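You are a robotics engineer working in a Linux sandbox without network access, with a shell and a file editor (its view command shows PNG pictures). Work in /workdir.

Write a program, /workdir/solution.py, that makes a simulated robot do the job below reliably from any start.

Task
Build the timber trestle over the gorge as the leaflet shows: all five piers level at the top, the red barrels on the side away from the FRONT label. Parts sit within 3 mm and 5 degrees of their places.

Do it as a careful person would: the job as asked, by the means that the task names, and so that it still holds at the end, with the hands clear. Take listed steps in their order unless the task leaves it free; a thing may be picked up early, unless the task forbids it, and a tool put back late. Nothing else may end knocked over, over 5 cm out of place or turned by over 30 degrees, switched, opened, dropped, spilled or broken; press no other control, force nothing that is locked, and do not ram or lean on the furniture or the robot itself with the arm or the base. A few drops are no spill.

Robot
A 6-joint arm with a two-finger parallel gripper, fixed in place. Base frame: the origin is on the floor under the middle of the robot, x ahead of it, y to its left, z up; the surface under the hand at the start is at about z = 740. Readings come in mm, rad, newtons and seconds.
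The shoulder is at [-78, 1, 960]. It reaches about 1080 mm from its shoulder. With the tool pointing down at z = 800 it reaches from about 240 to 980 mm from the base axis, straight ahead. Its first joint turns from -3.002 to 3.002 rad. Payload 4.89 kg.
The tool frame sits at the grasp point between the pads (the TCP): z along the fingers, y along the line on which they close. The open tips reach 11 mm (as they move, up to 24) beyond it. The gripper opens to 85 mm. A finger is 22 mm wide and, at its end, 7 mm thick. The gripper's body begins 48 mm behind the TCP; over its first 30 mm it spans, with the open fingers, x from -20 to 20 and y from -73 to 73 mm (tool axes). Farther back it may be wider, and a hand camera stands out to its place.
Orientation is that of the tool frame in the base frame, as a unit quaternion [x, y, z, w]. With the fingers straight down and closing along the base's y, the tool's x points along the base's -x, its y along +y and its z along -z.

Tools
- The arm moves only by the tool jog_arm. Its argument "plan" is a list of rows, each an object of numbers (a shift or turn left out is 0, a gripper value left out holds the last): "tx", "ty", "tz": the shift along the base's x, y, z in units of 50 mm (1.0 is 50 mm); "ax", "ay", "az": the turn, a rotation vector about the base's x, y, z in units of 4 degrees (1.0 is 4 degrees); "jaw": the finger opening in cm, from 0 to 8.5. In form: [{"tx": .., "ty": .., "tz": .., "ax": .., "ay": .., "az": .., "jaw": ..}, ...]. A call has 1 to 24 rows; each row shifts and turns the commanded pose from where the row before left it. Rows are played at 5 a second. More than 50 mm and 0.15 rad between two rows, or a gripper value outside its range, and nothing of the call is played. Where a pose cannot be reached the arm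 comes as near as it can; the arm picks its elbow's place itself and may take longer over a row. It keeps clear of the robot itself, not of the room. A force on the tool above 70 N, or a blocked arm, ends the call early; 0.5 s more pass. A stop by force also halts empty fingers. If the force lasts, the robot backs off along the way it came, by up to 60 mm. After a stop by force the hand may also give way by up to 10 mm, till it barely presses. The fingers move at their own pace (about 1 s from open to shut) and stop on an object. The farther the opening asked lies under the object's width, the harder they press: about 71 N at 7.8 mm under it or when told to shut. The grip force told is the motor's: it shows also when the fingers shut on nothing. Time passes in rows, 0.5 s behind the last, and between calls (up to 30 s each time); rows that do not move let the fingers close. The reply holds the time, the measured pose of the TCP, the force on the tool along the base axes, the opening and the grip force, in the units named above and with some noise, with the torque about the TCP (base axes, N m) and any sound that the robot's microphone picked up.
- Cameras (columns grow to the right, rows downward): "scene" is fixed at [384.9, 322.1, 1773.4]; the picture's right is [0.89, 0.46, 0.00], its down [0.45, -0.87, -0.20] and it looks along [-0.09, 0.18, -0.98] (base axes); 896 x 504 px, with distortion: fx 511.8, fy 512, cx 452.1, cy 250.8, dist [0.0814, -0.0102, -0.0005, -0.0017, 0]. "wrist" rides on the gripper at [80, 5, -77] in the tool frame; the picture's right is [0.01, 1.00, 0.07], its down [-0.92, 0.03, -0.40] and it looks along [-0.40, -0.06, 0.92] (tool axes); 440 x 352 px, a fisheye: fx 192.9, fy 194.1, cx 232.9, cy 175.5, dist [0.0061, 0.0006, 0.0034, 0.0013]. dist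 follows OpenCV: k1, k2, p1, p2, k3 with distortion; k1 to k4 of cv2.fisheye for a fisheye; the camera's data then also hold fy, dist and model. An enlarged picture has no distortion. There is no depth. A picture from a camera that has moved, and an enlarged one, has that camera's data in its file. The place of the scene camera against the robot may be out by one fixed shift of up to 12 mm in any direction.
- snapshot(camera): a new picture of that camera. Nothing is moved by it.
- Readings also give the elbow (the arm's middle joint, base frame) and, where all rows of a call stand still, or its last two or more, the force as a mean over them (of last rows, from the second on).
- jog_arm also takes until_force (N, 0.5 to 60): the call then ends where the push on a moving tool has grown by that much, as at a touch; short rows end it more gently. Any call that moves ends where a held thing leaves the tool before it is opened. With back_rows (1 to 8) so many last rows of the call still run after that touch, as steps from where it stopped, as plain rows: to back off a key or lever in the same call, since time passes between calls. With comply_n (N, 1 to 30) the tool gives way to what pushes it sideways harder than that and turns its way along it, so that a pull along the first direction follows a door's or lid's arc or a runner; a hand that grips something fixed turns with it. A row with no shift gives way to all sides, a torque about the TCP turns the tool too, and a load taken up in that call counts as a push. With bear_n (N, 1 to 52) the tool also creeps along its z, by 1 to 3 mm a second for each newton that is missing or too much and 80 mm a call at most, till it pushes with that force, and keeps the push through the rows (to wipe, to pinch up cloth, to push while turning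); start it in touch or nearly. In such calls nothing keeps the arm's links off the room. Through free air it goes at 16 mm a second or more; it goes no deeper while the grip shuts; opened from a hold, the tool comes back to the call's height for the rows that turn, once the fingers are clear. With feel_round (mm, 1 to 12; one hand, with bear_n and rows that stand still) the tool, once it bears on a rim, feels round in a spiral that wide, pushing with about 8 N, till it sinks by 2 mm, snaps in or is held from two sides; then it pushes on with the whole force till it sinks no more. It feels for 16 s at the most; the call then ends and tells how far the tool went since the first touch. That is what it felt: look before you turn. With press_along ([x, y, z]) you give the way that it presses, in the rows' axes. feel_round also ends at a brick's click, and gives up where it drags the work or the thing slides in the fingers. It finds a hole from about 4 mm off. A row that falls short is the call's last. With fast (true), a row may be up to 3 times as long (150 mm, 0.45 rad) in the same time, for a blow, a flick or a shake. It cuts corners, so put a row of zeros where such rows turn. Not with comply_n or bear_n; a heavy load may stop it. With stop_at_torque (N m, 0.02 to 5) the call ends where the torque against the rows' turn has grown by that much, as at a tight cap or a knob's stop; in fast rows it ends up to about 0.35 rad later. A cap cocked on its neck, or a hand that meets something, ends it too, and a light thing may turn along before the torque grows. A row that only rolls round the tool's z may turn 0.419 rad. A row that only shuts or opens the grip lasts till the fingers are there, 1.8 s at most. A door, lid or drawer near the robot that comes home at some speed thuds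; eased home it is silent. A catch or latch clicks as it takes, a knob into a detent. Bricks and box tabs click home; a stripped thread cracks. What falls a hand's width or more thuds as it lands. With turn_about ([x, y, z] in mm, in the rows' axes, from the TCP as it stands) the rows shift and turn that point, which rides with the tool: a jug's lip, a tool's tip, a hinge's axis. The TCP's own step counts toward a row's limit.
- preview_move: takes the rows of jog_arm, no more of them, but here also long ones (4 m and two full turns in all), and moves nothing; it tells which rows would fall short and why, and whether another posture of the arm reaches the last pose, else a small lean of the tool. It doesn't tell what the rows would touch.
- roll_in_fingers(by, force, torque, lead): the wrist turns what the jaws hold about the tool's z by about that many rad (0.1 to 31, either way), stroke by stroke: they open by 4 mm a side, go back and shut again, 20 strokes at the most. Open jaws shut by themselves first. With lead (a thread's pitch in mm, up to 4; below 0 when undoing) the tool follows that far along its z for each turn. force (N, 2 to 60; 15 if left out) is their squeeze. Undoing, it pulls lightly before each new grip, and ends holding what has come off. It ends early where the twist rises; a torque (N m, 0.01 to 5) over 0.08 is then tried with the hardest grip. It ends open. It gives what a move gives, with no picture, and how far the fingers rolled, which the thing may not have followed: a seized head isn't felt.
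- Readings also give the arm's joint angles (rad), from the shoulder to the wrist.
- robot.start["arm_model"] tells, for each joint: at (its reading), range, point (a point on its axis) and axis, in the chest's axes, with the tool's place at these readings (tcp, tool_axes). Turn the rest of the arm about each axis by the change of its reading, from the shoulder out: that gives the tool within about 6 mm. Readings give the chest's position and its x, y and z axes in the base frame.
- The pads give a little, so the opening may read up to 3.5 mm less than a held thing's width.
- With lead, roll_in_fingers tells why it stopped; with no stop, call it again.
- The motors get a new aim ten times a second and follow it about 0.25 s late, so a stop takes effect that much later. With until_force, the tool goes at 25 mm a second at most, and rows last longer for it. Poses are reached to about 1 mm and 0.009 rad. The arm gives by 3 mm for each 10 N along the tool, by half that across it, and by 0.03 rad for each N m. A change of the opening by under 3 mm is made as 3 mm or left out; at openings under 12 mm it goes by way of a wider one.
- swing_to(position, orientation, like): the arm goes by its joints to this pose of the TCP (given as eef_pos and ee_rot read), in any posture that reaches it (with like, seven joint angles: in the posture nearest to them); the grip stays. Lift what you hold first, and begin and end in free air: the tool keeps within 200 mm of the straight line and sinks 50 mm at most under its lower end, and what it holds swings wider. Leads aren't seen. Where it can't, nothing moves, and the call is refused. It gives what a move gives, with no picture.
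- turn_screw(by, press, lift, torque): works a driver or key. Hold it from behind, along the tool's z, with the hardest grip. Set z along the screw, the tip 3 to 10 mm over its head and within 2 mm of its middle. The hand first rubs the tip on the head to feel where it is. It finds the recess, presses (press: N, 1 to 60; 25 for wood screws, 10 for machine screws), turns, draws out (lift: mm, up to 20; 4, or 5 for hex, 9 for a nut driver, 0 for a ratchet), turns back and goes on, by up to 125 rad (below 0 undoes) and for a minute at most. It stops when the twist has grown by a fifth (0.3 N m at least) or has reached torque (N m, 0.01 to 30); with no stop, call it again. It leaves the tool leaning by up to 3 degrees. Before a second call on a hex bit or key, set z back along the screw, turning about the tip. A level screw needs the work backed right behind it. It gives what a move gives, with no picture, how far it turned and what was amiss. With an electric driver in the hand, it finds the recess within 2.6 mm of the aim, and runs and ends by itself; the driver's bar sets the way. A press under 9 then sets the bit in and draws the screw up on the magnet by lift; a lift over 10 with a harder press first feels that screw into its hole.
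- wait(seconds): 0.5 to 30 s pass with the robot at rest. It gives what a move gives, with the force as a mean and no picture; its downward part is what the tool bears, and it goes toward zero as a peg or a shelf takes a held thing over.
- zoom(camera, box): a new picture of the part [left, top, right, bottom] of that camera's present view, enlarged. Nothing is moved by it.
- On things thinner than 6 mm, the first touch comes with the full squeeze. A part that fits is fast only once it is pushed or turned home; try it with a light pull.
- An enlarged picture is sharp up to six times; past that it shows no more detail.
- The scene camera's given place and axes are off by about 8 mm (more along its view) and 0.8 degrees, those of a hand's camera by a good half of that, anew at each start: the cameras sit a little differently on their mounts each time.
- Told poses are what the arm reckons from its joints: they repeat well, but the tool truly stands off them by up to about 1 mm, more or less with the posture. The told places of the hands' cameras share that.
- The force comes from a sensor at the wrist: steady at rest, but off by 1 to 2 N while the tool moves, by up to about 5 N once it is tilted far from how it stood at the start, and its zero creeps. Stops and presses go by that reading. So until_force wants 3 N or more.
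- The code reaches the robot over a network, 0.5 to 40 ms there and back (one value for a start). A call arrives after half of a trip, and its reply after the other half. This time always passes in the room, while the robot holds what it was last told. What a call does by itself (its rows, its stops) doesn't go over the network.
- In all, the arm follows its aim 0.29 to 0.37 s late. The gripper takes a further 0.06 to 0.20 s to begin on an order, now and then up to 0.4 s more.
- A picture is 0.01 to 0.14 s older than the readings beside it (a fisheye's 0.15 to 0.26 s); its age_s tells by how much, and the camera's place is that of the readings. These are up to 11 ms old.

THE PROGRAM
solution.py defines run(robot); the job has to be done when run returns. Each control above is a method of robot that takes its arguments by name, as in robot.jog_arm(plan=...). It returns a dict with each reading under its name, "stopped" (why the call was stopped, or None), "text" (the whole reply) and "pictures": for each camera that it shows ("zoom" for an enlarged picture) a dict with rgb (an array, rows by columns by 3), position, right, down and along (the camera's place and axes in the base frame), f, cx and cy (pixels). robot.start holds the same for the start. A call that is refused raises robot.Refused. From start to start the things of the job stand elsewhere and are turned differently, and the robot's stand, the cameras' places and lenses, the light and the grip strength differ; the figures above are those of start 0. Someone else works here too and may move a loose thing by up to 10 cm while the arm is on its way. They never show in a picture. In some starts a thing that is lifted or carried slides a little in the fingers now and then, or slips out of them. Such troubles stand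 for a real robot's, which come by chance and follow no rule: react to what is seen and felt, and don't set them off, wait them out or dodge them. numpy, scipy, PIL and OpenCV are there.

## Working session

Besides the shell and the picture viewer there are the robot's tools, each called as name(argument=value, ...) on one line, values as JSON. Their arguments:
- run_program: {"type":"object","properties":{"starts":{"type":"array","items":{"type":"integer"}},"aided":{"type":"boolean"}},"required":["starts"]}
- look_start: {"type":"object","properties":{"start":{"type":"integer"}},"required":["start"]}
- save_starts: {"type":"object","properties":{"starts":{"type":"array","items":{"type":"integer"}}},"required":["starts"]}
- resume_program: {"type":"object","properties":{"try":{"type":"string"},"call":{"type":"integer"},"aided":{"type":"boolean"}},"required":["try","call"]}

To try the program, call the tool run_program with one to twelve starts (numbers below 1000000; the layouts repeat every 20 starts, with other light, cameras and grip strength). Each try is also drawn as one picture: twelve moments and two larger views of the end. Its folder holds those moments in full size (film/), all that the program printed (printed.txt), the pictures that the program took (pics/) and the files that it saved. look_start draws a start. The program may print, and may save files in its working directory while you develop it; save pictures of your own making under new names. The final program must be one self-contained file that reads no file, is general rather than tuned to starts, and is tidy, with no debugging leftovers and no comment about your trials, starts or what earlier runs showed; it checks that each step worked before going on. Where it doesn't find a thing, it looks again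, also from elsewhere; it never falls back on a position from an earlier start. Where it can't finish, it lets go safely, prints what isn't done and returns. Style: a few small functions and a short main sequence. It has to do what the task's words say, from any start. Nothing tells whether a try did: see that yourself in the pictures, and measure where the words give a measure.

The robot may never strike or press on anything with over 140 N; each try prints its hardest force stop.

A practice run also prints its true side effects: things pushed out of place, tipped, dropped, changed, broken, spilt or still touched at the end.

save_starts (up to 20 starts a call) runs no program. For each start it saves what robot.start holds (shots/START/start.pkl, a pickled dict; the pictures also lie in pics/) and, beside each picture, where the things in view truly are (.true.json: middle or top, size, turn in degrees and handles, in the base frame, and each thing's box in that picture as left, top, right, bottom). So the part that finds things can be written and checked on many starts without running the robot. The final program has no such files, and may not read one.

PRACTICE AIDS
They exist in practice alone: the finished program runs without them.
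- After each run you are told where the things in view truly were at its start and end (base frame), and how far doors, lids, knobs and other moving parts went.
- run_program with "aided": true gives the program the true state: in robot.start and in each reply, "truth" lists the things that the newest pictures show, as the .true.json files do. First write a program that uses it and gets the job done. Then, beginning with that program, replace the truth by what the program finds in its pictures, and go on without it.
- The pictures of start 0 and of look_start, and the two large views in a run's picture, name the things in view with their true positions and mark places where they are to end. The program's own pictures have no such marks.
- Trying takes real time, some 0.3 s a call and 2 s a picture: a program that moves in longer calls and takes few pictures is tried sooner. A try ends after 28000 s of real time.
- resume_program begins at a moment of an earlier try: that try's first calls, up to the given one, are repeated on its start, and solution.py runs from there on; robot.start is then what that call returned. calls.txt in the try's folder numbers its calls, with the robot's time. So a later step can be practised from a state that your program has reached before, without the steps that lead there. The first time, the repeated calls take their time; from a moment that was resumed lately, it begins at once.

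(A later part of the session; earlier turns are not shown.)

```bash
cd /workdir && ls && wc -l src/* && cat src/0_dev.py src/1_shapes.py
```

```text
P.pkl
P2.pkl
P3.pkl
P4.pkl
base.py
body.py
build.sh
collect.py
cr2.py
crop.py
data
dev.py
e1.py
e2.py
e3.py
e4.py
e5.py
e6.py
ed.py
g1.py
g2.py
g3.py
g3lib.py
g4.py
g5.py
geo.py
lg.sh
lh.sh
mont.py
o1.txt
o2.txt
o3.txt
o4.txt
opt.sh
pics
res.py
runs
shots
show.py
sn.py
solution.py
src
src_011
src_014
src_016
src_021
start0
t1.py
t10.py
t11.py
t12.py
t13.py
t14.py
t15.py
t16.py
t17.py
t18.py
t19.py
t2.py
t20.py
t21.py
t22.py
t23.py
t24.py
t25.py
t26.py
t27.py
t28.py
t29.py
t3.py
t30.py
t4.py
t5.py
t6.py
t7.py
t8.py
t9.py
v
   18 src/0_dev.py
  252 src/1_shapes.py
  206 src/2_vision.py
  155 src/3_arm.py
   78 src/4_kit.py
  381 src/5_site.py
  189 src/6_plan.py
  250 src/7_work.py
  118 src/8_main.py
 1647 total
import time, pickle  #DEV
T0, NOTES = time.time(), []  #DEV
def pack(views): return [dict(rgb=v.rgb, f=v.f, centre=v.centre, told=v.told, tool=v.screens[0][1], opening=v.opening) for v in views]  #DEV
def note(tag, views, site, before, seen, text, **more):  #DEV
    NOTES.append(tag); n = len(NOTES); print('  [%d] %s %s' % (n, tag, text))  #DEV
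    state = dict(kit=site.kit, scale=site.scale, gorge=site.gorge.pose, loose=[(p.kind.name, p.pose) for p in site.loose], built=[(site.places.index(k), p.pose) for k, p in site.built.items()])  #DEV
    pickle.dump(dict(tag=tag, views=pack(views), trim=views[0].trim if views else None, state=state, kind=seen and seen.kind.name, before=before, seen=seen and seen.pose, **more), open('n%03d.pkl' % n, 'wb'))  #DEV
OPT = dict()  #DEV
TROUBLES, DROPS, RNG, STEP = [], [], [], []  #DEV
def dev_start(robot):  #DEV
    RNG.append(np.random.default_rng(int(robot.start['pictures']['wrist']['rgb'].sum()) // 20000 + OPT.get('seed', 0)))  #DEV
    for group in OPT.get('drop', ()): DROPS.append(int(RNG[0].choice(group)))  #DEV
def dev_drop(arm, site, poses):  #DEV
    if STEP[0] in DROPS and norm((poses[-1][:3, 3] - site.places[STEP[0]].middle)[:2] @ site.kit[:2, 1]) < 70 and poses[-1][2, 3] > site.places[STEP[0]].middle[2] + 25:  #DEV
        DROPS.remove(STEP[0]); way = [(k, p) for k in range(1, len(poses)) for p in path(poses[k - 1], poses[k], step=10., swing=99)[1:]]  #DEV
        k, p = way[int(RNG[0].uniform(*OPT.get('when', (.1, 1))) * len(way))]  #DEV
        arm.go(*poses[:k], p, step=25.); arm.jaws(85); arm.jaws(0)  #DEV
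        raise Trouble('practice drop')  #DEV
"""Builds the timber trestle over the gorge.

Every part is found by fitting its shape to the edges in hand-camera pictures. It is measured
again in the fingers, set down under a force limit and checked in its place.
Lengths are in mm; poses are 4x4 matrices. The kit's frame lies on the board under the middle of
the gorge, with x along the bridge and y away from the FRONT label.
"""
from collections import Counter
from copy import copy
from dataclasses import dataclass, replace
from functools import cached_property, lru_cache
from itertools import islice, product

import cv2
import numpy as np
from numpy.linalg import inv, norm
from scipy.optimize import linprog
from scipy.spatial import ConvexHull
from scipy.spatial.transform import Rotation


# ---------------------------------------------------------------- poses

def shift(x=0., y=0., z=0.):
    pose = np.eye(4)
    pose[:3, 3] = x, y, z
    return pose


def turn(x=0., y=0., z=0.):
    """The turn by a rotation vector in degrees."""
    pose = np.eye(4)
    pose[:3, :3] = cv2.Rodrigues(np.radians([x, y, z]))[0]
    return pose


def turn_of(pose):
    return Rotation.from_matrix(pose[:3, :3]).as_rotvec(degrees=True)


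def yaw_of(pose):
    return np.degrees(np.arctan2(pose[1, 0] - pose[0, 1], pose[0, 0] + pose[1, 1]))


def tilt_of(pose):
    return np.degrees(np.arctan2(norm(pose[:2, 2]), pose[2, 2]))


def apply(pose, points):
    return np.asarray(points) @ pose[:3, :3].T + pose[:3, 3]


def unit(vectors):
    return vectors / np.maximum(norm(vectors, axis=-1, keepdims=True), 1e-9)


def grid(*axes):
    return np.stack(np.meshgrid(*axes, indexing='ij'), -1).reshape(-1, len(axes)).astype(float)


X, Y, Z = np.eye(3)
DOWN = turn(y=180)
LOG = []  #DEV


# ---------------------------------------------------------------- shapes

class Solid:
    """A union of convex pieces with points along its edges; `plain` pieces only fill space."""

    def __init__(self, pieces, plain=(), scale=1., step=2.):
        self.pieces = [scale * piece for piece in (*pieces, *plain)]
        self.hulls = [ConvexHull(piece) for piece in self.pieces]
        self.shown, self.step = self.hulls[:len(pieces)], step
        planes = [np.unique(hull.equations.round(4), axis=0) for hull in self.hulls]
        self.planes = np.vstack(planes).astype(np.float32)
        self.faces = [slice(end - len(own), end) for own, end in zip(planes, np.cumsum([len(own) for own in planes]))]
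        points = np.vstack(self.pieces)
        self.corners = points[ConvexHull(points).vertices]
        self.middle = (points.min(0) + points.max(0)) / 2
        self.radius = norm(points - self.middle, axis=1).max()

    def heights(self, points):
        return self.planes[:, :3] @ points.T.astype(np.float32) + self.planes[:, 3:]

    def contains(self, points):
        heights = self.heights(points)
        return np.any([heights[faces].max(0) < 0 for faces in self.faces], 0)

    def hides(self, points, eye):
        """Which points have some of the solid between them and the eye."""
        near, far = self.heights(points) + .05, self.heights(eye[None]) + .05
        cut = near / np.where(near == far, 1e-6, near - far)
        enter, leave = cut * (near >= far), 1 + (cut - 1) * (near < far)
        return np.any([enter[faces].max(0, initial=0) < leave[faces].min(0, initial=1) for faces in self.faces], 0)

    @cached_property
    def edges(self):
        """Rows of a point, its edge's direction and the normals of the two faces beside it."""
        rows = []
        for hull in self.shown:
            for (face, k), other in np.ndenumerate(hull.neighbors):
                left, right = hull.equations[[face, other], :3]
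                if face < other and left @ right < .9999:
                    a, b = hull.points[np.delete(hull.simplices[face], k)]
                    count = round(norm(b - a) / self.step)
                    rows += [(a + (b - a) * (i + .5) / count, unit(b - a), left, right) for i in range(count)]
        rows = np.array(rows)
        at, _, left, right = rows.transpose(1, 0, 2)
        covered = np.c_[self.contains(at + .1 * left - .02 * right), self.contains(at + .1 * right - .02 * left)]
        nook = (covered.sum(1) == 1) & self.contains(at + np.where(covered[:, :1], .4 * left + right, left + .4 * right))
        rows[:, 2:][covered] *= -1
        return rows[nook | ~covered.any(1)]

    @cached_property
    def merit(self):
        """How much each edge point counts: more where few run its way, as at the ends of a beam."""
        way = abs(self.edges[:, 1]).argmax(1)
        return np.bincount(way)[way] ** -.6

    @cached_property
    def skin(self):
        """Rows of a point and its normal, spread over the faces."""
        corners = np.vstack([hull.points[hull.simplices] for hull in self.shown])
        normals = np.vstack([hull.equations[:, :3] for hull in self.shown])
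        area = norm(np.cross(corners[:, 1] - corners[:, 0], corners[:, 2] - corners[:, 0]), axis=1)
        random = np.random.default_rng(0)
        pick = random.choice(len(area), max(500, int(area.sum() / 30)), p=area / area.sum())
        at = np.einsum('ij,ijk->ik', random.dirichlet(np.ones(3), len(pick)), corners[pick])
        return np.stack([at, normals[pick]], 1)[~self.contains(at + .1 * normals[pick])]

    @cached_property
    def points(self):
        return np.vstack([self.corners, self.edges[:, 0], self.skin[:, 0]])


def box(x, y, z):
    """A box from three ranges; a single number is half of a centred range."""
    return grid(*[(-side, side) if np.isscalar(side) else side for side in (x, y, z)])


def prism(xs, outline):
    return np.array([(x, y, z) for x in xs for y, z in outline], float)


def lathe(profile, sides):
    angles = np.arange(sides) * 2 * np.pi / sides
    return np.array([(r * np.cos(a), r * np.sin(a), z) for a in angles for r, z in profile])


def frame(x, width, length, profile):
    """Four mitred walls; the profile lists (inset, height)."""
    sides = [[(x + s * (width - d), e * (length - d), z) for d, z in profile for e in (-1, 1)] for s in (-1, 1)]
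    ends = [[(x + e * (width - d), s * (length - d), z) for d, z in profile for e in (-1, 1)] for s in (-1, 1)]
    return list(np.array(sides + ends))


def lugs(xs, z):
    """The three blocks that make the stringers' two notches."""
    return [prism(xs, [(a, z), (b, z), (a, z + 1.7), (b, z + 1.7), (a + 1.6, z + 4.6), (b - 1.6, z + 4.6)])
            for a, b in ((-27.1, -21.4), (-10.6, 10.6), (21.4, 27.1))]


# The kit at its nominal size. A pier's rank runs from 0 (shortest) to 4 (tallest).
SOCKET_X = (-112, 112, -56, 56, 0)
HOLDER_X = (305, -365, -305, 245, -245)
KEY_X, BANK_Z, CAP_Z, PIN_Y = 168, 66, 98, 47
BOARD = box(400, (-214.5, 95.5), (-9, 0))


def pier_height(rank):
    return 40 + 12 * rank


def pier_shape(rank):
    top, spread, platform = pier_height(rank), 1.68 * rank, rank in (2, 3)
    pieces = [box(4, (-36, 56 if platform else 36), (top - 6.7, top)), box(4.55, 41.7 + spread, (0, 10))]
    for side in (-1, 1):
        for high, low in ((27, 34.7 + spread), (11, 11)):
            post = [(side * y + d, z) for y, z in ((high, top - 6.7), (low, 10)) for d in (-3.2, 3.2)]
            pieces.append(prism((-3.2, 3.2), post))
        ends = np.array([(-side * 30, top - 9.9), (side * (36.6 + spread), 13.7)])
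        across = unit(ends[1] - ends[0])[::-1] * (1.8, -1.8)
        pieces.append(prism((side * 3.2, side * 4.4), [*(ends + across), *(ends - across)]))
    if platform:
        pieces += [box(10, (35, 59), (top, top + 3)), lathe([(2.2, 3), (2.2, 8.5), (1.2, 9.7)], 10) + (0, PIN_Y, top)]
    return pieces + lugs((-4, 4), top), []


def abutment_shape():
    wall = np.vstack([box((-13, -6), 29, (31.6, 45.5)), box((-13, -8), 29, (48.5,))])
    return [box(13, 29, (0, 31.6)), wall] + lugs((-1, 11), 32), [box(12.5, 28.5, (31, 32))]


def stringer_shape():
    return [np.vstack([box(173 - inset, 5 - inset, (z,)) for inset, z in ((0, 12), (0, 1.2), (.54, .54), (1.2, 0))])], []


def deck_shape():
    ties = [box((x - 2.5, x + 2.5), 28.5, (5, 9.3)) for x in np.linspace(-84, 84, 19)]
    guards = [box(86.5, (side * 24.5, side * 28.5), (9.3, 12.8)) for side in (-1, 1)]
    rails = [box(86.4, (side * 15.9, side * 17.9), (9.3, 13.3)) for side in (-1, 1)]
    return ties + guards + rails + [box(78, 10.5, (0, 5))], [box(84, 26, (5.4, 5.7))]


def barrel_shape():
    hole = lathe([(2.6, 0), (2.6, .5)], 10)
    return [lathe([(6.4, .15), (7.15, 4), (7.15, 15), (6.4, 19)], 18), hole], []


def gorge_shape():
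    pieces, ground = [box(200, 57.8, (0, 11))], [(-153, BANK_Z), (153, BANK_Z)]
    for rank, x in enumerate(SOCKET_X):
        floor = CAP_Z - pier_height(rank)
        profile = [(0, floor), (0, floor + 9), (1.9, floor + 9), (3.3, floor + 7.5), (3.3, floor)]
        pieces += frame(x, 8, 45.2 + 1.68 * rank, profile)
        ground += [(x - 9, floor + 2), (x + 9, floor + 2)]
    for side in (-1, 1):
        key = np.vstack([box(4, 14, (0, 5)), box(2.8, 12.8, (6.3,))]) + (side * KEY_X, 0, BANK_Z)
        pieces += [key, box((side * 153.3, side * 198.7), 56.5, (11, BANK_Z + .2))]
    ground.sort()
    slopes = [np.vstack([box((x,), 56.5, (0, z)) for x, z in pair]) for pair in zip(ground, ground[1:])]
    return pieces, slopes


def holders_shape():
    profile = [(0, 0), (0, 8), (3, 8), (3, 0)]
    return [wall for rank, x in enumerate(HOLDER_X) for wall in frame(x, 9, 46.3 + 1.68 * rank, profile)], []


def tip_reach(opening):
    """How far the finger tips lie beyond the TCP."""
    return np.sqrt(57 ** 2 - (opening / 2 - 6) ** 2) - 32.8


@lru_cache(None)
def hand_solid(opening):
    """The gripper and its cameras in the tool frame, for a whole number of mm between the pads."""
    y, z = opening / 2, tip_reach(opening)
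    knuckle = box(19.5, (y + 1, y + 31), (z - 56, z - 39))
    finger = [box(11, (y, y + 7), (z - 39, z)), box(8, (y + 7, y + 15), (z - 39, z - 6)),
              np.vstack([knuckle, box(19.5, (6, 68), (-98, -82))])]
    body = [box(20, 38, (-95, -48)), lathe([(44, -85), (44, -150)], 8), lathe([(55, -150), (55, -260)], 8)]
    cameras = [np.vstack([box((66, 104), (-10, 20), (-108, -69)), box((35,), 8, (-135, -115))]),
               box((-72, -30), 20, (-128, -82))]
    return Solid(finger + [piece * (1, -1, 1) for piece in finger] + body + cameras, step=3.)


@lru_cache(None)
def hand_screen(opening):
    """The pieces of the hand that stand in its own camera's view."""
    return Solid(hand_solid(opening).pieces[:7])
```

```bash
cd /workdir && cat src/2_vision.py src/3_arm.py
```

```text
# ---------------------------------------------------------------- seeing

def sample(image, pixels):
    pixels = pixels.astype(np.float32)
    return cv2.remap(image, pixels[..., 0], pixels[..., 1], cv2.INTER_LINEAR, borderMode=cv2.BORDER_REPLICATE)


def edge_tensor(rgb):
    """Each pixel's gradient products xx, xy and yy."""
    image = cv2.GaussianBlur(np.sqrt(rgb.astype(np.float32) + 8), (0, 0), .6)
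    gx, gy = cv2.Scharr(image, -1, 1, 0) / 32, cv2.Scharr(image, -1, 0, 1) / 32
    return cv2.GaussianBlur(np.stack([(gx * gx).sum(2), (gx * gy).sum(2), (gy * gy).sum(2)], -1), (0, 0), .7)


def edge_energy(tensor, tx, ty):
    """The squared strength of edges that run along the unit direction (tx, ty)."""
    along = tensor[..., 0] * tx * tx + 2 * tensor[..., 1] * tx * ty + tensor[..., 2] * ty * ty
    return np.maximum(tensor[..., 0] + tensor[..., 2] - 6 * along, 0)


class View:
    """An undistorted picture. `trim` is the camera's true pose in the frame of its told one."""

    def __init__(self, picture, trim=np.eye(4), screens=()):
        self.rgb, self.f, self.trim, self.screens = picture['rgb'], picture['f'], trim, list(screens)
        self.centre = np.array([picture['cx'], picture['cy']]) - .5
        axes = np.transpose([picture['right'], picture['down'], picture['along']])
        self.told = shift(*picture['position']) @ turn(*turn_of(axes))
        self.tensor = edge_tensor(self.rgb)
        self.noise = .04 + 6 * np.percentile(self.tensor[..., 0] + self.tensor[..., 2], 30)
        self.tensor /= self.noise

    @property
    def pose(self):
        return self.told @ self.trim

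    @property
    def eye(self):
        return self.pose[:3, 3]

    def unhidden(self, screens=()):
        """The mask of the pixels that show none of the (solid, pose) screens."""
        mask = np.ones(self.rgb.shape[:2], np.uint8)
        for solid, pose in (*self.screens, *screens):
            for piece in solid.pieces:
                outline = self.project(apply(pose, piece)).clip(-2e4, 2e4).round().astype(np.int32)
                cv2.fillConvexPoly(mask, cv2.convexHull(outline), 0)
        return mask

    def unexplained(self, bodies):
        """The mask of the pixels that show neither the hand nor an edge of the (solid, pose) bodies."""
        mask = self.unhidden()
        for solid, pose in bodies:
            rows = solid.edges[self.outline(solid, pose, bodies)]
            strokes = self.project(apply(pose, rows[:, :1] + [[-2], [2]] * rows[:, 1:2]))
            cv2.polylines(mask, list(strokes.round().astype(np.int32)), False, 0)
        return mask

    @cached_property
    def tints(self):
        """Each pixel's log(red / green) and log(green / blue)."""
        return -np.diff(np.log(cv2.blur(self.rgb, (3, 3)) + np.float32(5)))

    def project(self, points):
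        local = apply(inv(self.pose), points)
        return local[..., :2] / np.maximum(local[..., 2:], 1) * self.f + self.centre

    def frames(self, points):
        pixels = self.project(points)
        return ((pixels > 2) & (pixels < np.array(self.rgb.shape[1::-1]) - 3)).all(-1)

    def sees(self, points, screens=(), among=True):
        """Which points are in the picture and behind none of the (solid, pose) screens."""
        seen, eye = self.frames(points) & among, self.eye
        rays = unit(points - eye)
        for solid, pose in (*self.screens, *screens) if seen.any() else ():
            middle = apply(pose, solid.middle) - eye
            near = seen & (middle @ middle - (rays @ middle) ** 2 < solid.radius ** 2)
            if near.any():
                seen[near] = ~solid.hides(apply(inv(pose), points[near]), apply(inv(pose), eye))
        return seen

    def outline(self, solid, pose, screens):
        """The numbers of the solid's edge points that should show in the picture."""
        at = apply(pose, solid.edges[:, 0])
        index = np.flatnonzero(self.frames(at))
        sight = unit(apply(inv(pose), self.eye) - solid.edges[index, 0])
        along, left, right = np.einsum('ijk,ik->ji', solid.edges[index, 1:], sight)
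        sharp = (solid.edges[index, 2] * solid.edges[index, 3]).sum(1) < .75
        index = index[((left * right < 0) | (left > 0) & (right > 0) & sharp) & (abs(along) < .96)]
        index = index[::len(index) // 700 + 1]
        return index[self.sees(at[index], [(solid, pose), *screens])]

    def on_level(self, pixels, z):
        rays = np.c_[(pixels - self.centre) / self.f, np.ones(len(pixels))] @ self.pose[:3, :3].T
        return self.eye + rays * ((z - self.eye[2]) / rays[:, 2:])


def edges_near(view, at, along, normal, blur):
    """For each edge point: its tolerance, and the offsets along its normal and the strengths of the
    picture's edges near it."""
    pixels = view.project(at)
    across, tangent = view.project(at + normal) - pixels, unit(view.project(at + .1 * along) - pixels)
    pixel = 1 / np.median(norm(across, axis=1))
    blur, step = np.maximum(blur, pixel), .7 * pixel
    reach = int(3.5 * blur.max() / step) + 1
    offsets = step * np.arange(-reach, reach + 1)
    tensor = sample(view.tensor, pixels[:, None] + offsets[:, None] * across[:, None])
    energy = edge_energy(tensor, tangent[:, :1], tangent[:, 1:])
    before, here, after = energy[:, :-2], energy[:, 1:-1], energy[:, 2:]
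    strength = ((here > before) & (here >= after)) * here / (here + 1)
    offset = offsets[1:-1] + step * np.clip((before - after) / np.minimum(before - 2 * here + after, -1e-9), -1, 1) / 2
    best = np.argpartition(-strength * np.exp(-(offset / blur[:, None]) ** 2 / 8), 5, axis=1)[:, :5]
    return blur, np.take_along_axis(offset, best, 1), np.take_along_axis(strength, best, 1)


def fit(solid, pose, views, spread, blurs=(3, 2, 1.2, .7, .4), screens=(), axes=np.eye(4)):
    """Moves a solid onto the pictures' edges; gives its pose and the share of its edges found, each
    counted by how much the pose hangs on it.

    `spread` is how far it may be off: three shifts and three turns (degrees) along `axes`, and
    optionally its size (per cent) and six more for the camera's trim, which is changed in place."""
    if not views:
        return pose, 0.
    spread, trim = np.array(spread, float), views[0].trim.copy()
    count, state = len(spread), np.zeros(13)
    pivot = shift(*apply(pose, solid.middle)) @ turn(*turn_of(axes))
    start, corners = inv(pivot) @ pose, np.inf
    for blur in blurs:
        if abs(apply(pose, solid.corners) - corners).max() > 1.5:
            outlines, corners = [view.outline(solid, pose, screens) for view in views], apply(pose, solid.corners)
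        rows = []
        for view, index in zip(views, outlines):
            if len(index):
                at, along = apply(pose, solid.edges[index, 0]), unit(solid.edges[index, 1] @ pose[:3, :3].T)
                normal, lever, camera = unit(np.cross(at - view.eye, along)), at - apply(pose, solid.middle), view.pose[:3, :3]
                slopes = np.c_[normal @ pivot[:3, :3], np.radians(np.cross(lever, normal)) @ pivot[:3, :3],
                               (lever * normal).sum(1) / 100,
                               -normal @ camera, -np.radians(np.cross(at - view.eye, normal)) @ camera][:, :count]
                doubt = np.minimum(norm(slopes * spread, axis=1), blur)
                rows.append((slopes, *edges_near(view, at, along, normal, doubt)))
        if sum(len(row[0]) for row in rows) < 12:
            return pose, 0.
        slopes, width, offset, strength = map(np.concatenate, zip(*rows))
        change = np.zeros(count)
        for _ in range(10):
            odds = strength * np.exp(-((offset - (slopes @ change)[:, None]) / width[:, None]) ** 2 / 2)
            weight = min(.3, 3 / len(slopes) ** .5) / width ** 2 / (odds.sum(1) + .3)
            change = np.linalg.solve(slopes.T * (weight * odds.sum(1)) @ slopes + np.diag(spread ** -2),
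                                     slopes.T @ (weight * (odds * offset).sum(1)) - state[:count] / spread ** 2)
        state[:count] += change
        pose = pivot @ shift(*state[:3]) @ turn(*state[3:6]) @ np.diag([1 + state[6] / 100] * 3 + [1]) @ start
        views[0].trim[:] = trim @ shift(*state[7:10]) @ turn(*state[10:])
    variance = inv(slopes.T @ slopes + np.diag(spread ** -2))
    leverage, unseen = (slopes @ variance * slopes).sum(1), np.trace(variance[:3, :3]) / spread[:3].max() ** 2
    return pose, leverage @ odds.max(1) / (leverage.sum() + unseen)


class EdgeMap:
    """The edges in the pictures of some stations, by direction, laid out on the level planes of a frame."""

    def __init__(self, stations, frame, low, high, cell, mask=View.unhidden):
        self.frame, self.cell, self.mask, self.layers = frame @ shift(*low), cell, mask, {}
        self.size = tuple((np.subtract(high, low) / cell).astype(int).tolist())
        self.stations = [(apply(inv(self.frame), views[0].eye), self.ground_edges(views)) for views in stations]

    def ground_edges(self, views):
        fine, angles = (2 * self.size[0], 2 * self.size[1]), np.arange(12) * np.pi / 12
        ground, square = np.zeros((12, *self.size[::-1]), np.float32), grid((4, 400), (4, 400))
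        for view in views:
            spots = apply(inv(self.frame), view.on_level(square, self.frame[2, 3]))[:, :2] / self.cell * 2 + .5
            warp = cv2.getPerspectiveTransform(square.astype(np.float32), spots.astype(np.float32))
            tensor = edge_tensor(cv2.warpPerspective(view.rgb, warp, fine, borderMode=cv2.BORDER_REPLICATE)) / view.noise
            tensor *= cv2.erode(cv2.warpPerspective(self.mask(view), warp, fine), np.ones((5, 5)))[..., None]
            for edges, angle in zip(ground, angles):
                energy = edge_energy(tensor, float(np.cos(angle)), float(np.sin(angle)))
                strength = cv2.GaussianBlur(cv2.dilate(energy / (energy + 1), None), (0, 0), 1)
                np.maximum(edges, cv2.resize(strength, self.size, interpolation=cv2.INTER_AREA), out=edges)
        return [edges - .5 * cv2.blur(edges, (11, 11)) for edges in ground]

    def layer(self, z, direction):
        if (z, direction) not in self.layers:
            warps = [np.c_[(1 - z / eye[2]) * np.eye(2), eye[:2] / self.cell * z / eye[2] + 120] for eye, _ in self.stations]
            layers = [cv2.warpAffine(ground[direction], warp, np.add(self.size, 240)) for warp, (_, ground) in zip(warps, self.stations)]
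            self.layers[z, direction] = np.int16(300 * np.mean(layers, 0) + .5)
        return self.layers[z, direction]

    def search(self, solid, rest, yaws, count):
        """The best few (score, pose) of a solid that lies in the pose `rest`, turned within `yaws`."""
        at, along = apply(rest, solid.edges[:, 0]), solid.edges[:, 1] @ rest[:3, :3].T
        on_top = (abs(along[:, 2]) < .62) & ~solid.hides(solid.edges[:, 0], apply(inv(rest), (3, 2, 3000)))
        pick = np.searchsorted(np.cumsum(solid.merit * on_top), np.arange(.5, 90) / 90 * (solid.merit @ on_top))
        at, slant = at[pick], np.degrees(np.arctan2(along[pick, 1], along[pick, 0]))
        heights, (width, height) = (3 * (at[:, 2] / 3).round()).tolist(), self.size
        best, best_yaw = np.zeros((height, width), np.int16), np.zeros((height, width), np.float32)
        for yaw in np.arange(*yaws, np.degrees(1.5 * self.cell / norm(at[:, :2], axis=1).max())):
            cells = ((apply(turn(z=yaw), at)[:, :2] / self.cell).round().astype(int) + 120).tolist()
            total = np.zeros_like(best)
            for (x, y), z, direction in zip(cells, heights, ((slant + yaw) / 15).round().astype(int) % 12):
                total += self.layer(z, direction)[y:y + height, x:x + width]
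            best_yaw[total > best], best = yaw, np.maximum(best, total)
        peaks = np.argwhere((best == cv2.dilate(best, np.ones((9, 9)))) & (best > 0))
        return [(best[y, x] / 300 / len(at), self.frame @ shift(x * self.cell, y * self.cell) @ turn(z=best_yaw[y, x]) @ rest)
                for y, x in sorted(peaks, key=lambda peak: -best[tuple(peak)])[:count]]


# ---------------------------------------------------------------- the arm

class Trouble(Exception):
    """A step did not work out."""


SHOULDER, ARM_LENGTH, SIDE_OFFSET, WRIST_LINK, HAND_LENGTH = np.array([60., 0., 960.]), 817, 134, 100, 242
FOREARM, ELBOW_LIMIT = 392, np.array([-64, 420])    # farther back, the elbow would meet the robot's body


def wrist_joints(tool):
    """The places of the wrist's joints from the hand inward, and the heading of the arm's first joint."""
    hand = tool[:3, 3] - HAND_LENGTH * tool[:3, 2]
    x, y, _ = hand - SHOULDER
    heading = np.arctan2(y, x) - np.arcsin(min(SIDE_OFFSET / np.hypot(x, y), 1))
    side = np.array([-np.sin(heading), np.cos(heading), 0])
    middle = hand - WRIST_LINK * unit(np.cross(tool[:3, 2], side))
    return np.array([hand, middle, middle - SIDE_OFFSET * side]), np.degrees(heading)


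def posture(tool):
    """The tool's lean from straight down (a rotation vector), its yaw within the wrist's range, and
    what is left of the wrist's range (degrees) and of the arm's stretch (mm)."""
    lean = unit(np.array([tool[1, 2], -tool[0, 2], 0])) * tilt_of(tool @ DOWN)
    (hand, middle, forearm), heading = wrist_joints(tool)
    roll = np.degrees(np.arctan2((middle - hand) @ tool[:3, 1], (middle - hand) @ tool[:3, 0]))
    yaw = heading + roll + (yaw_of(turn(*-lean) @ tool @ DOWN) - heading - roll + 180) % 360 - 180
    span = np.array([norm((forearm - SHOULDER)[:2]), (forearm - SHOULDER)[2]])
    return lean, yaw, 168 - abs(roll), min(ARM_LENGTH - 8 - norm(span), span[0] - 130, norm(span - ELBOW_LIMIT) - FOREARM)


def reachable(tool):
    return min(posture(tool)[2:]) > 0


def upright(tool):
    """The pose with the fingers straight down, if it leans much."""
    lean, yaw = posture(tool)[:2]
    heading = wrist_joints(shift(*tool[:3, 3]) @ DOWN)[1]
    return tool if norm(lean) < 20 else shift(*tool[:3, 3]) @ turn(z=np.clip(yaw, heading - 160, heading + 160)) @ DOWN


def path(start, end, step=35., swing=7.):
    """Poses along a straight line from start to end that turn the way the wrist can."""
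    (lean0, yaw0), (lean1, yaw1) = posture(start)[:2], posture(end)[:2]
    way = end[:3, 3] - start[:3, 3]
    count = int(max(norm(way) / step, (abs(yaw1 - yaw0) + norm(lean1 - lean0)) / swing)) + 1
    return [shift(*start[:3, 3] + t * way) @ turn(*lean0 + t * (lean1 - lean0)) @ turn(z=yaw0 + t * (yaw1 - yaw0)) @ DOWN
            for t in np.linspace(0, 1, count + 1)]


def within_reach(tool):
    """The pose, moved level towards the middle of the arm's range until the arm gets there."""
    outward = tool[:2, 3] - SHOULDER[:2]
    step = 10 * unit(outward) * np.sign(550 - norm(outward))
    poses = (shift(*k * step) @ tool for k in range(45))
    return next((pose for pose in poses if posture(pose)[3] > 8), tool)


class Arm:
    """Moves the tool to poses and takes pictures. `aim` is the commanded pose."""

    def __init__(self, robot):
        self.robot, self.reading = robot, robot.start
        self.calls = 0  #DEV
        self.aim, self.lens, self.trim = self.tool, robot.start['pictures']['wrist'], np.eye(4)
        self.mount = inv(self.tool) @ View(self.lens).told

    @property
    def tool(self):
        return shift(*self.reading['eef_pos']) @ turn(*Rotation.from_quat(self.reading['ee_rot']).as_rotvec(degrees=True))

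    @property
    def opening(self):
        return self.reading['gripper_width']

    @property
    def loaded(self):
        return self.reading['finger_force'] > 5 and self.opening > 4

    def call(self, control, **arguments):
        self.calls += 1  #DEV
        try:
            return getattr(self.robot, control)(**arguments)
        except self.robot.Refused as refusal:
            raise Trouble(f'the robot refused: {refusal}') from refusal

    def play(self, rows, goal, **options):
        """Plays rows that lead to the goal; gives why the arm stopped short, or None."""
        stop = None
        while rows and not stop:
            self.reading, rows = self.call('jog_arm', plan=rows[:24], **options), rows[24:]
            stop = self.reading['stopped']
        if not stop and norm((self.tool - goal)[:3, 3]) > 8:
            stop = 'the arm fell short'
        self.aim = self.tool if stop else goal
        return stop

    def move(self, *goals, step=35., **options):
        poses = [self.aim]
        for goal in goals:
            tightest = min(path(poses[-1], goal)[1:], key=lambda pose: posture(pose)[3])
            for stage in [within_reach(tightest)] * int(posture(tightest)[3] < -10) + [goal]:
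                if not np.allclose(poses[-1], stage):
                    poses += path(poses[-1], stage, step)[1:]
        steps = [np.r_[(b - a)[:3, 3] / 50, turn_of(b @ inv(a)) / 4] for a, b in zip(poses, poses[1:] + poses[-1:])]
        rows = [dict(zip(('tx', 'ty', 'tz', 'ax', 'ay', 'az'), row.tolist())) for row in steps]
        return self.play(rows, goals[-1], **options)

    def go(self, *goals, **options):
        """A move that has to arrive."""
        if stop := self.move(*goals, **options):
            raise Trouble(stop)

    def home_in(self, *goals):
        """Goes through poses, making up at each for what the play in the joints left it off by at the last."""
        for goal in goals:
            self.aim = self.tool
            self.go(goal, step=15.)

    def holds(self, width):
        return -3.8 < self.opening - width < 1.3

    def jaws(self, opening):
        self.play([{'jaw': float(np.clip(opening, 0, 85)) / 10}, {'tx': 0}, {'tx': 0}], self.aim)

    def zoom(self, low, high):
        """A picture of the directions between two points of the plane 1 ahead of the camera."""
        lens, wanted = self.lens, np.array([low, high])
        focal, centre, asked = np.array([lens['f'], lens['fy']]), np.array([lens['cx'], lens['cy']]), wanted
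        for _ in range(8):
            angles = unit(asked) * np.arctan(norm(asked, axis=1, keepdims=True))
            corners = grid(*angles.T)
            corners = unit(corners) * np.tan(np.minimum(norm(corners, axis=1, keepdims=True), 1.3))
            asked = asked + .6 * (wanted - (corners.min(0), corners.max(0)))
        size = np.array(lens['rgb'].shape[1::-1])
        pixels = np.clip(angles * focal + centre, [[0], [20]], [size - 20, size])
        picture = self.call('zoom', camera='wrist', box=pixels.ravel().tolist())['pictures']['zoom']
        v = View(picture, self.trim, [(hand_screen(round(self.opening)), self.tool)]); v.opening = round(self.opening); return v  #DEV
        return View(picture, self.trim, [(hand_screen(round(self.opening)), self.tool)])

    def look(self, points, span=.8, margin=.08):
        """Pictures that cover the points, each at most `span` wide on the plane 1 ahead."""
        local = apply(inv(self.tool @ self.mount @ self.trim), points)
        spots = local[:, :2] / np.maximum(local[:, 2:], 1)
        spots = spots[norm(spots / (1.25, 1.1), axis=1) < 1]
        if not len(spots):
            return []
        low, extent = spots.min(0), np.ptp(spots, axis=0) + 1e-6
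        cells = ((spots - low) / extent * np.ceil(extent / span)).astype(int)
        groups = [spots[(cells == cell).all(1)] for cell in np.unique(cells, axis=0)]
        return [self.zoom(group.min(0) - margin, group.max(0) + margin)
                for group in groups if len(group) > .04 * len(spots)]
```

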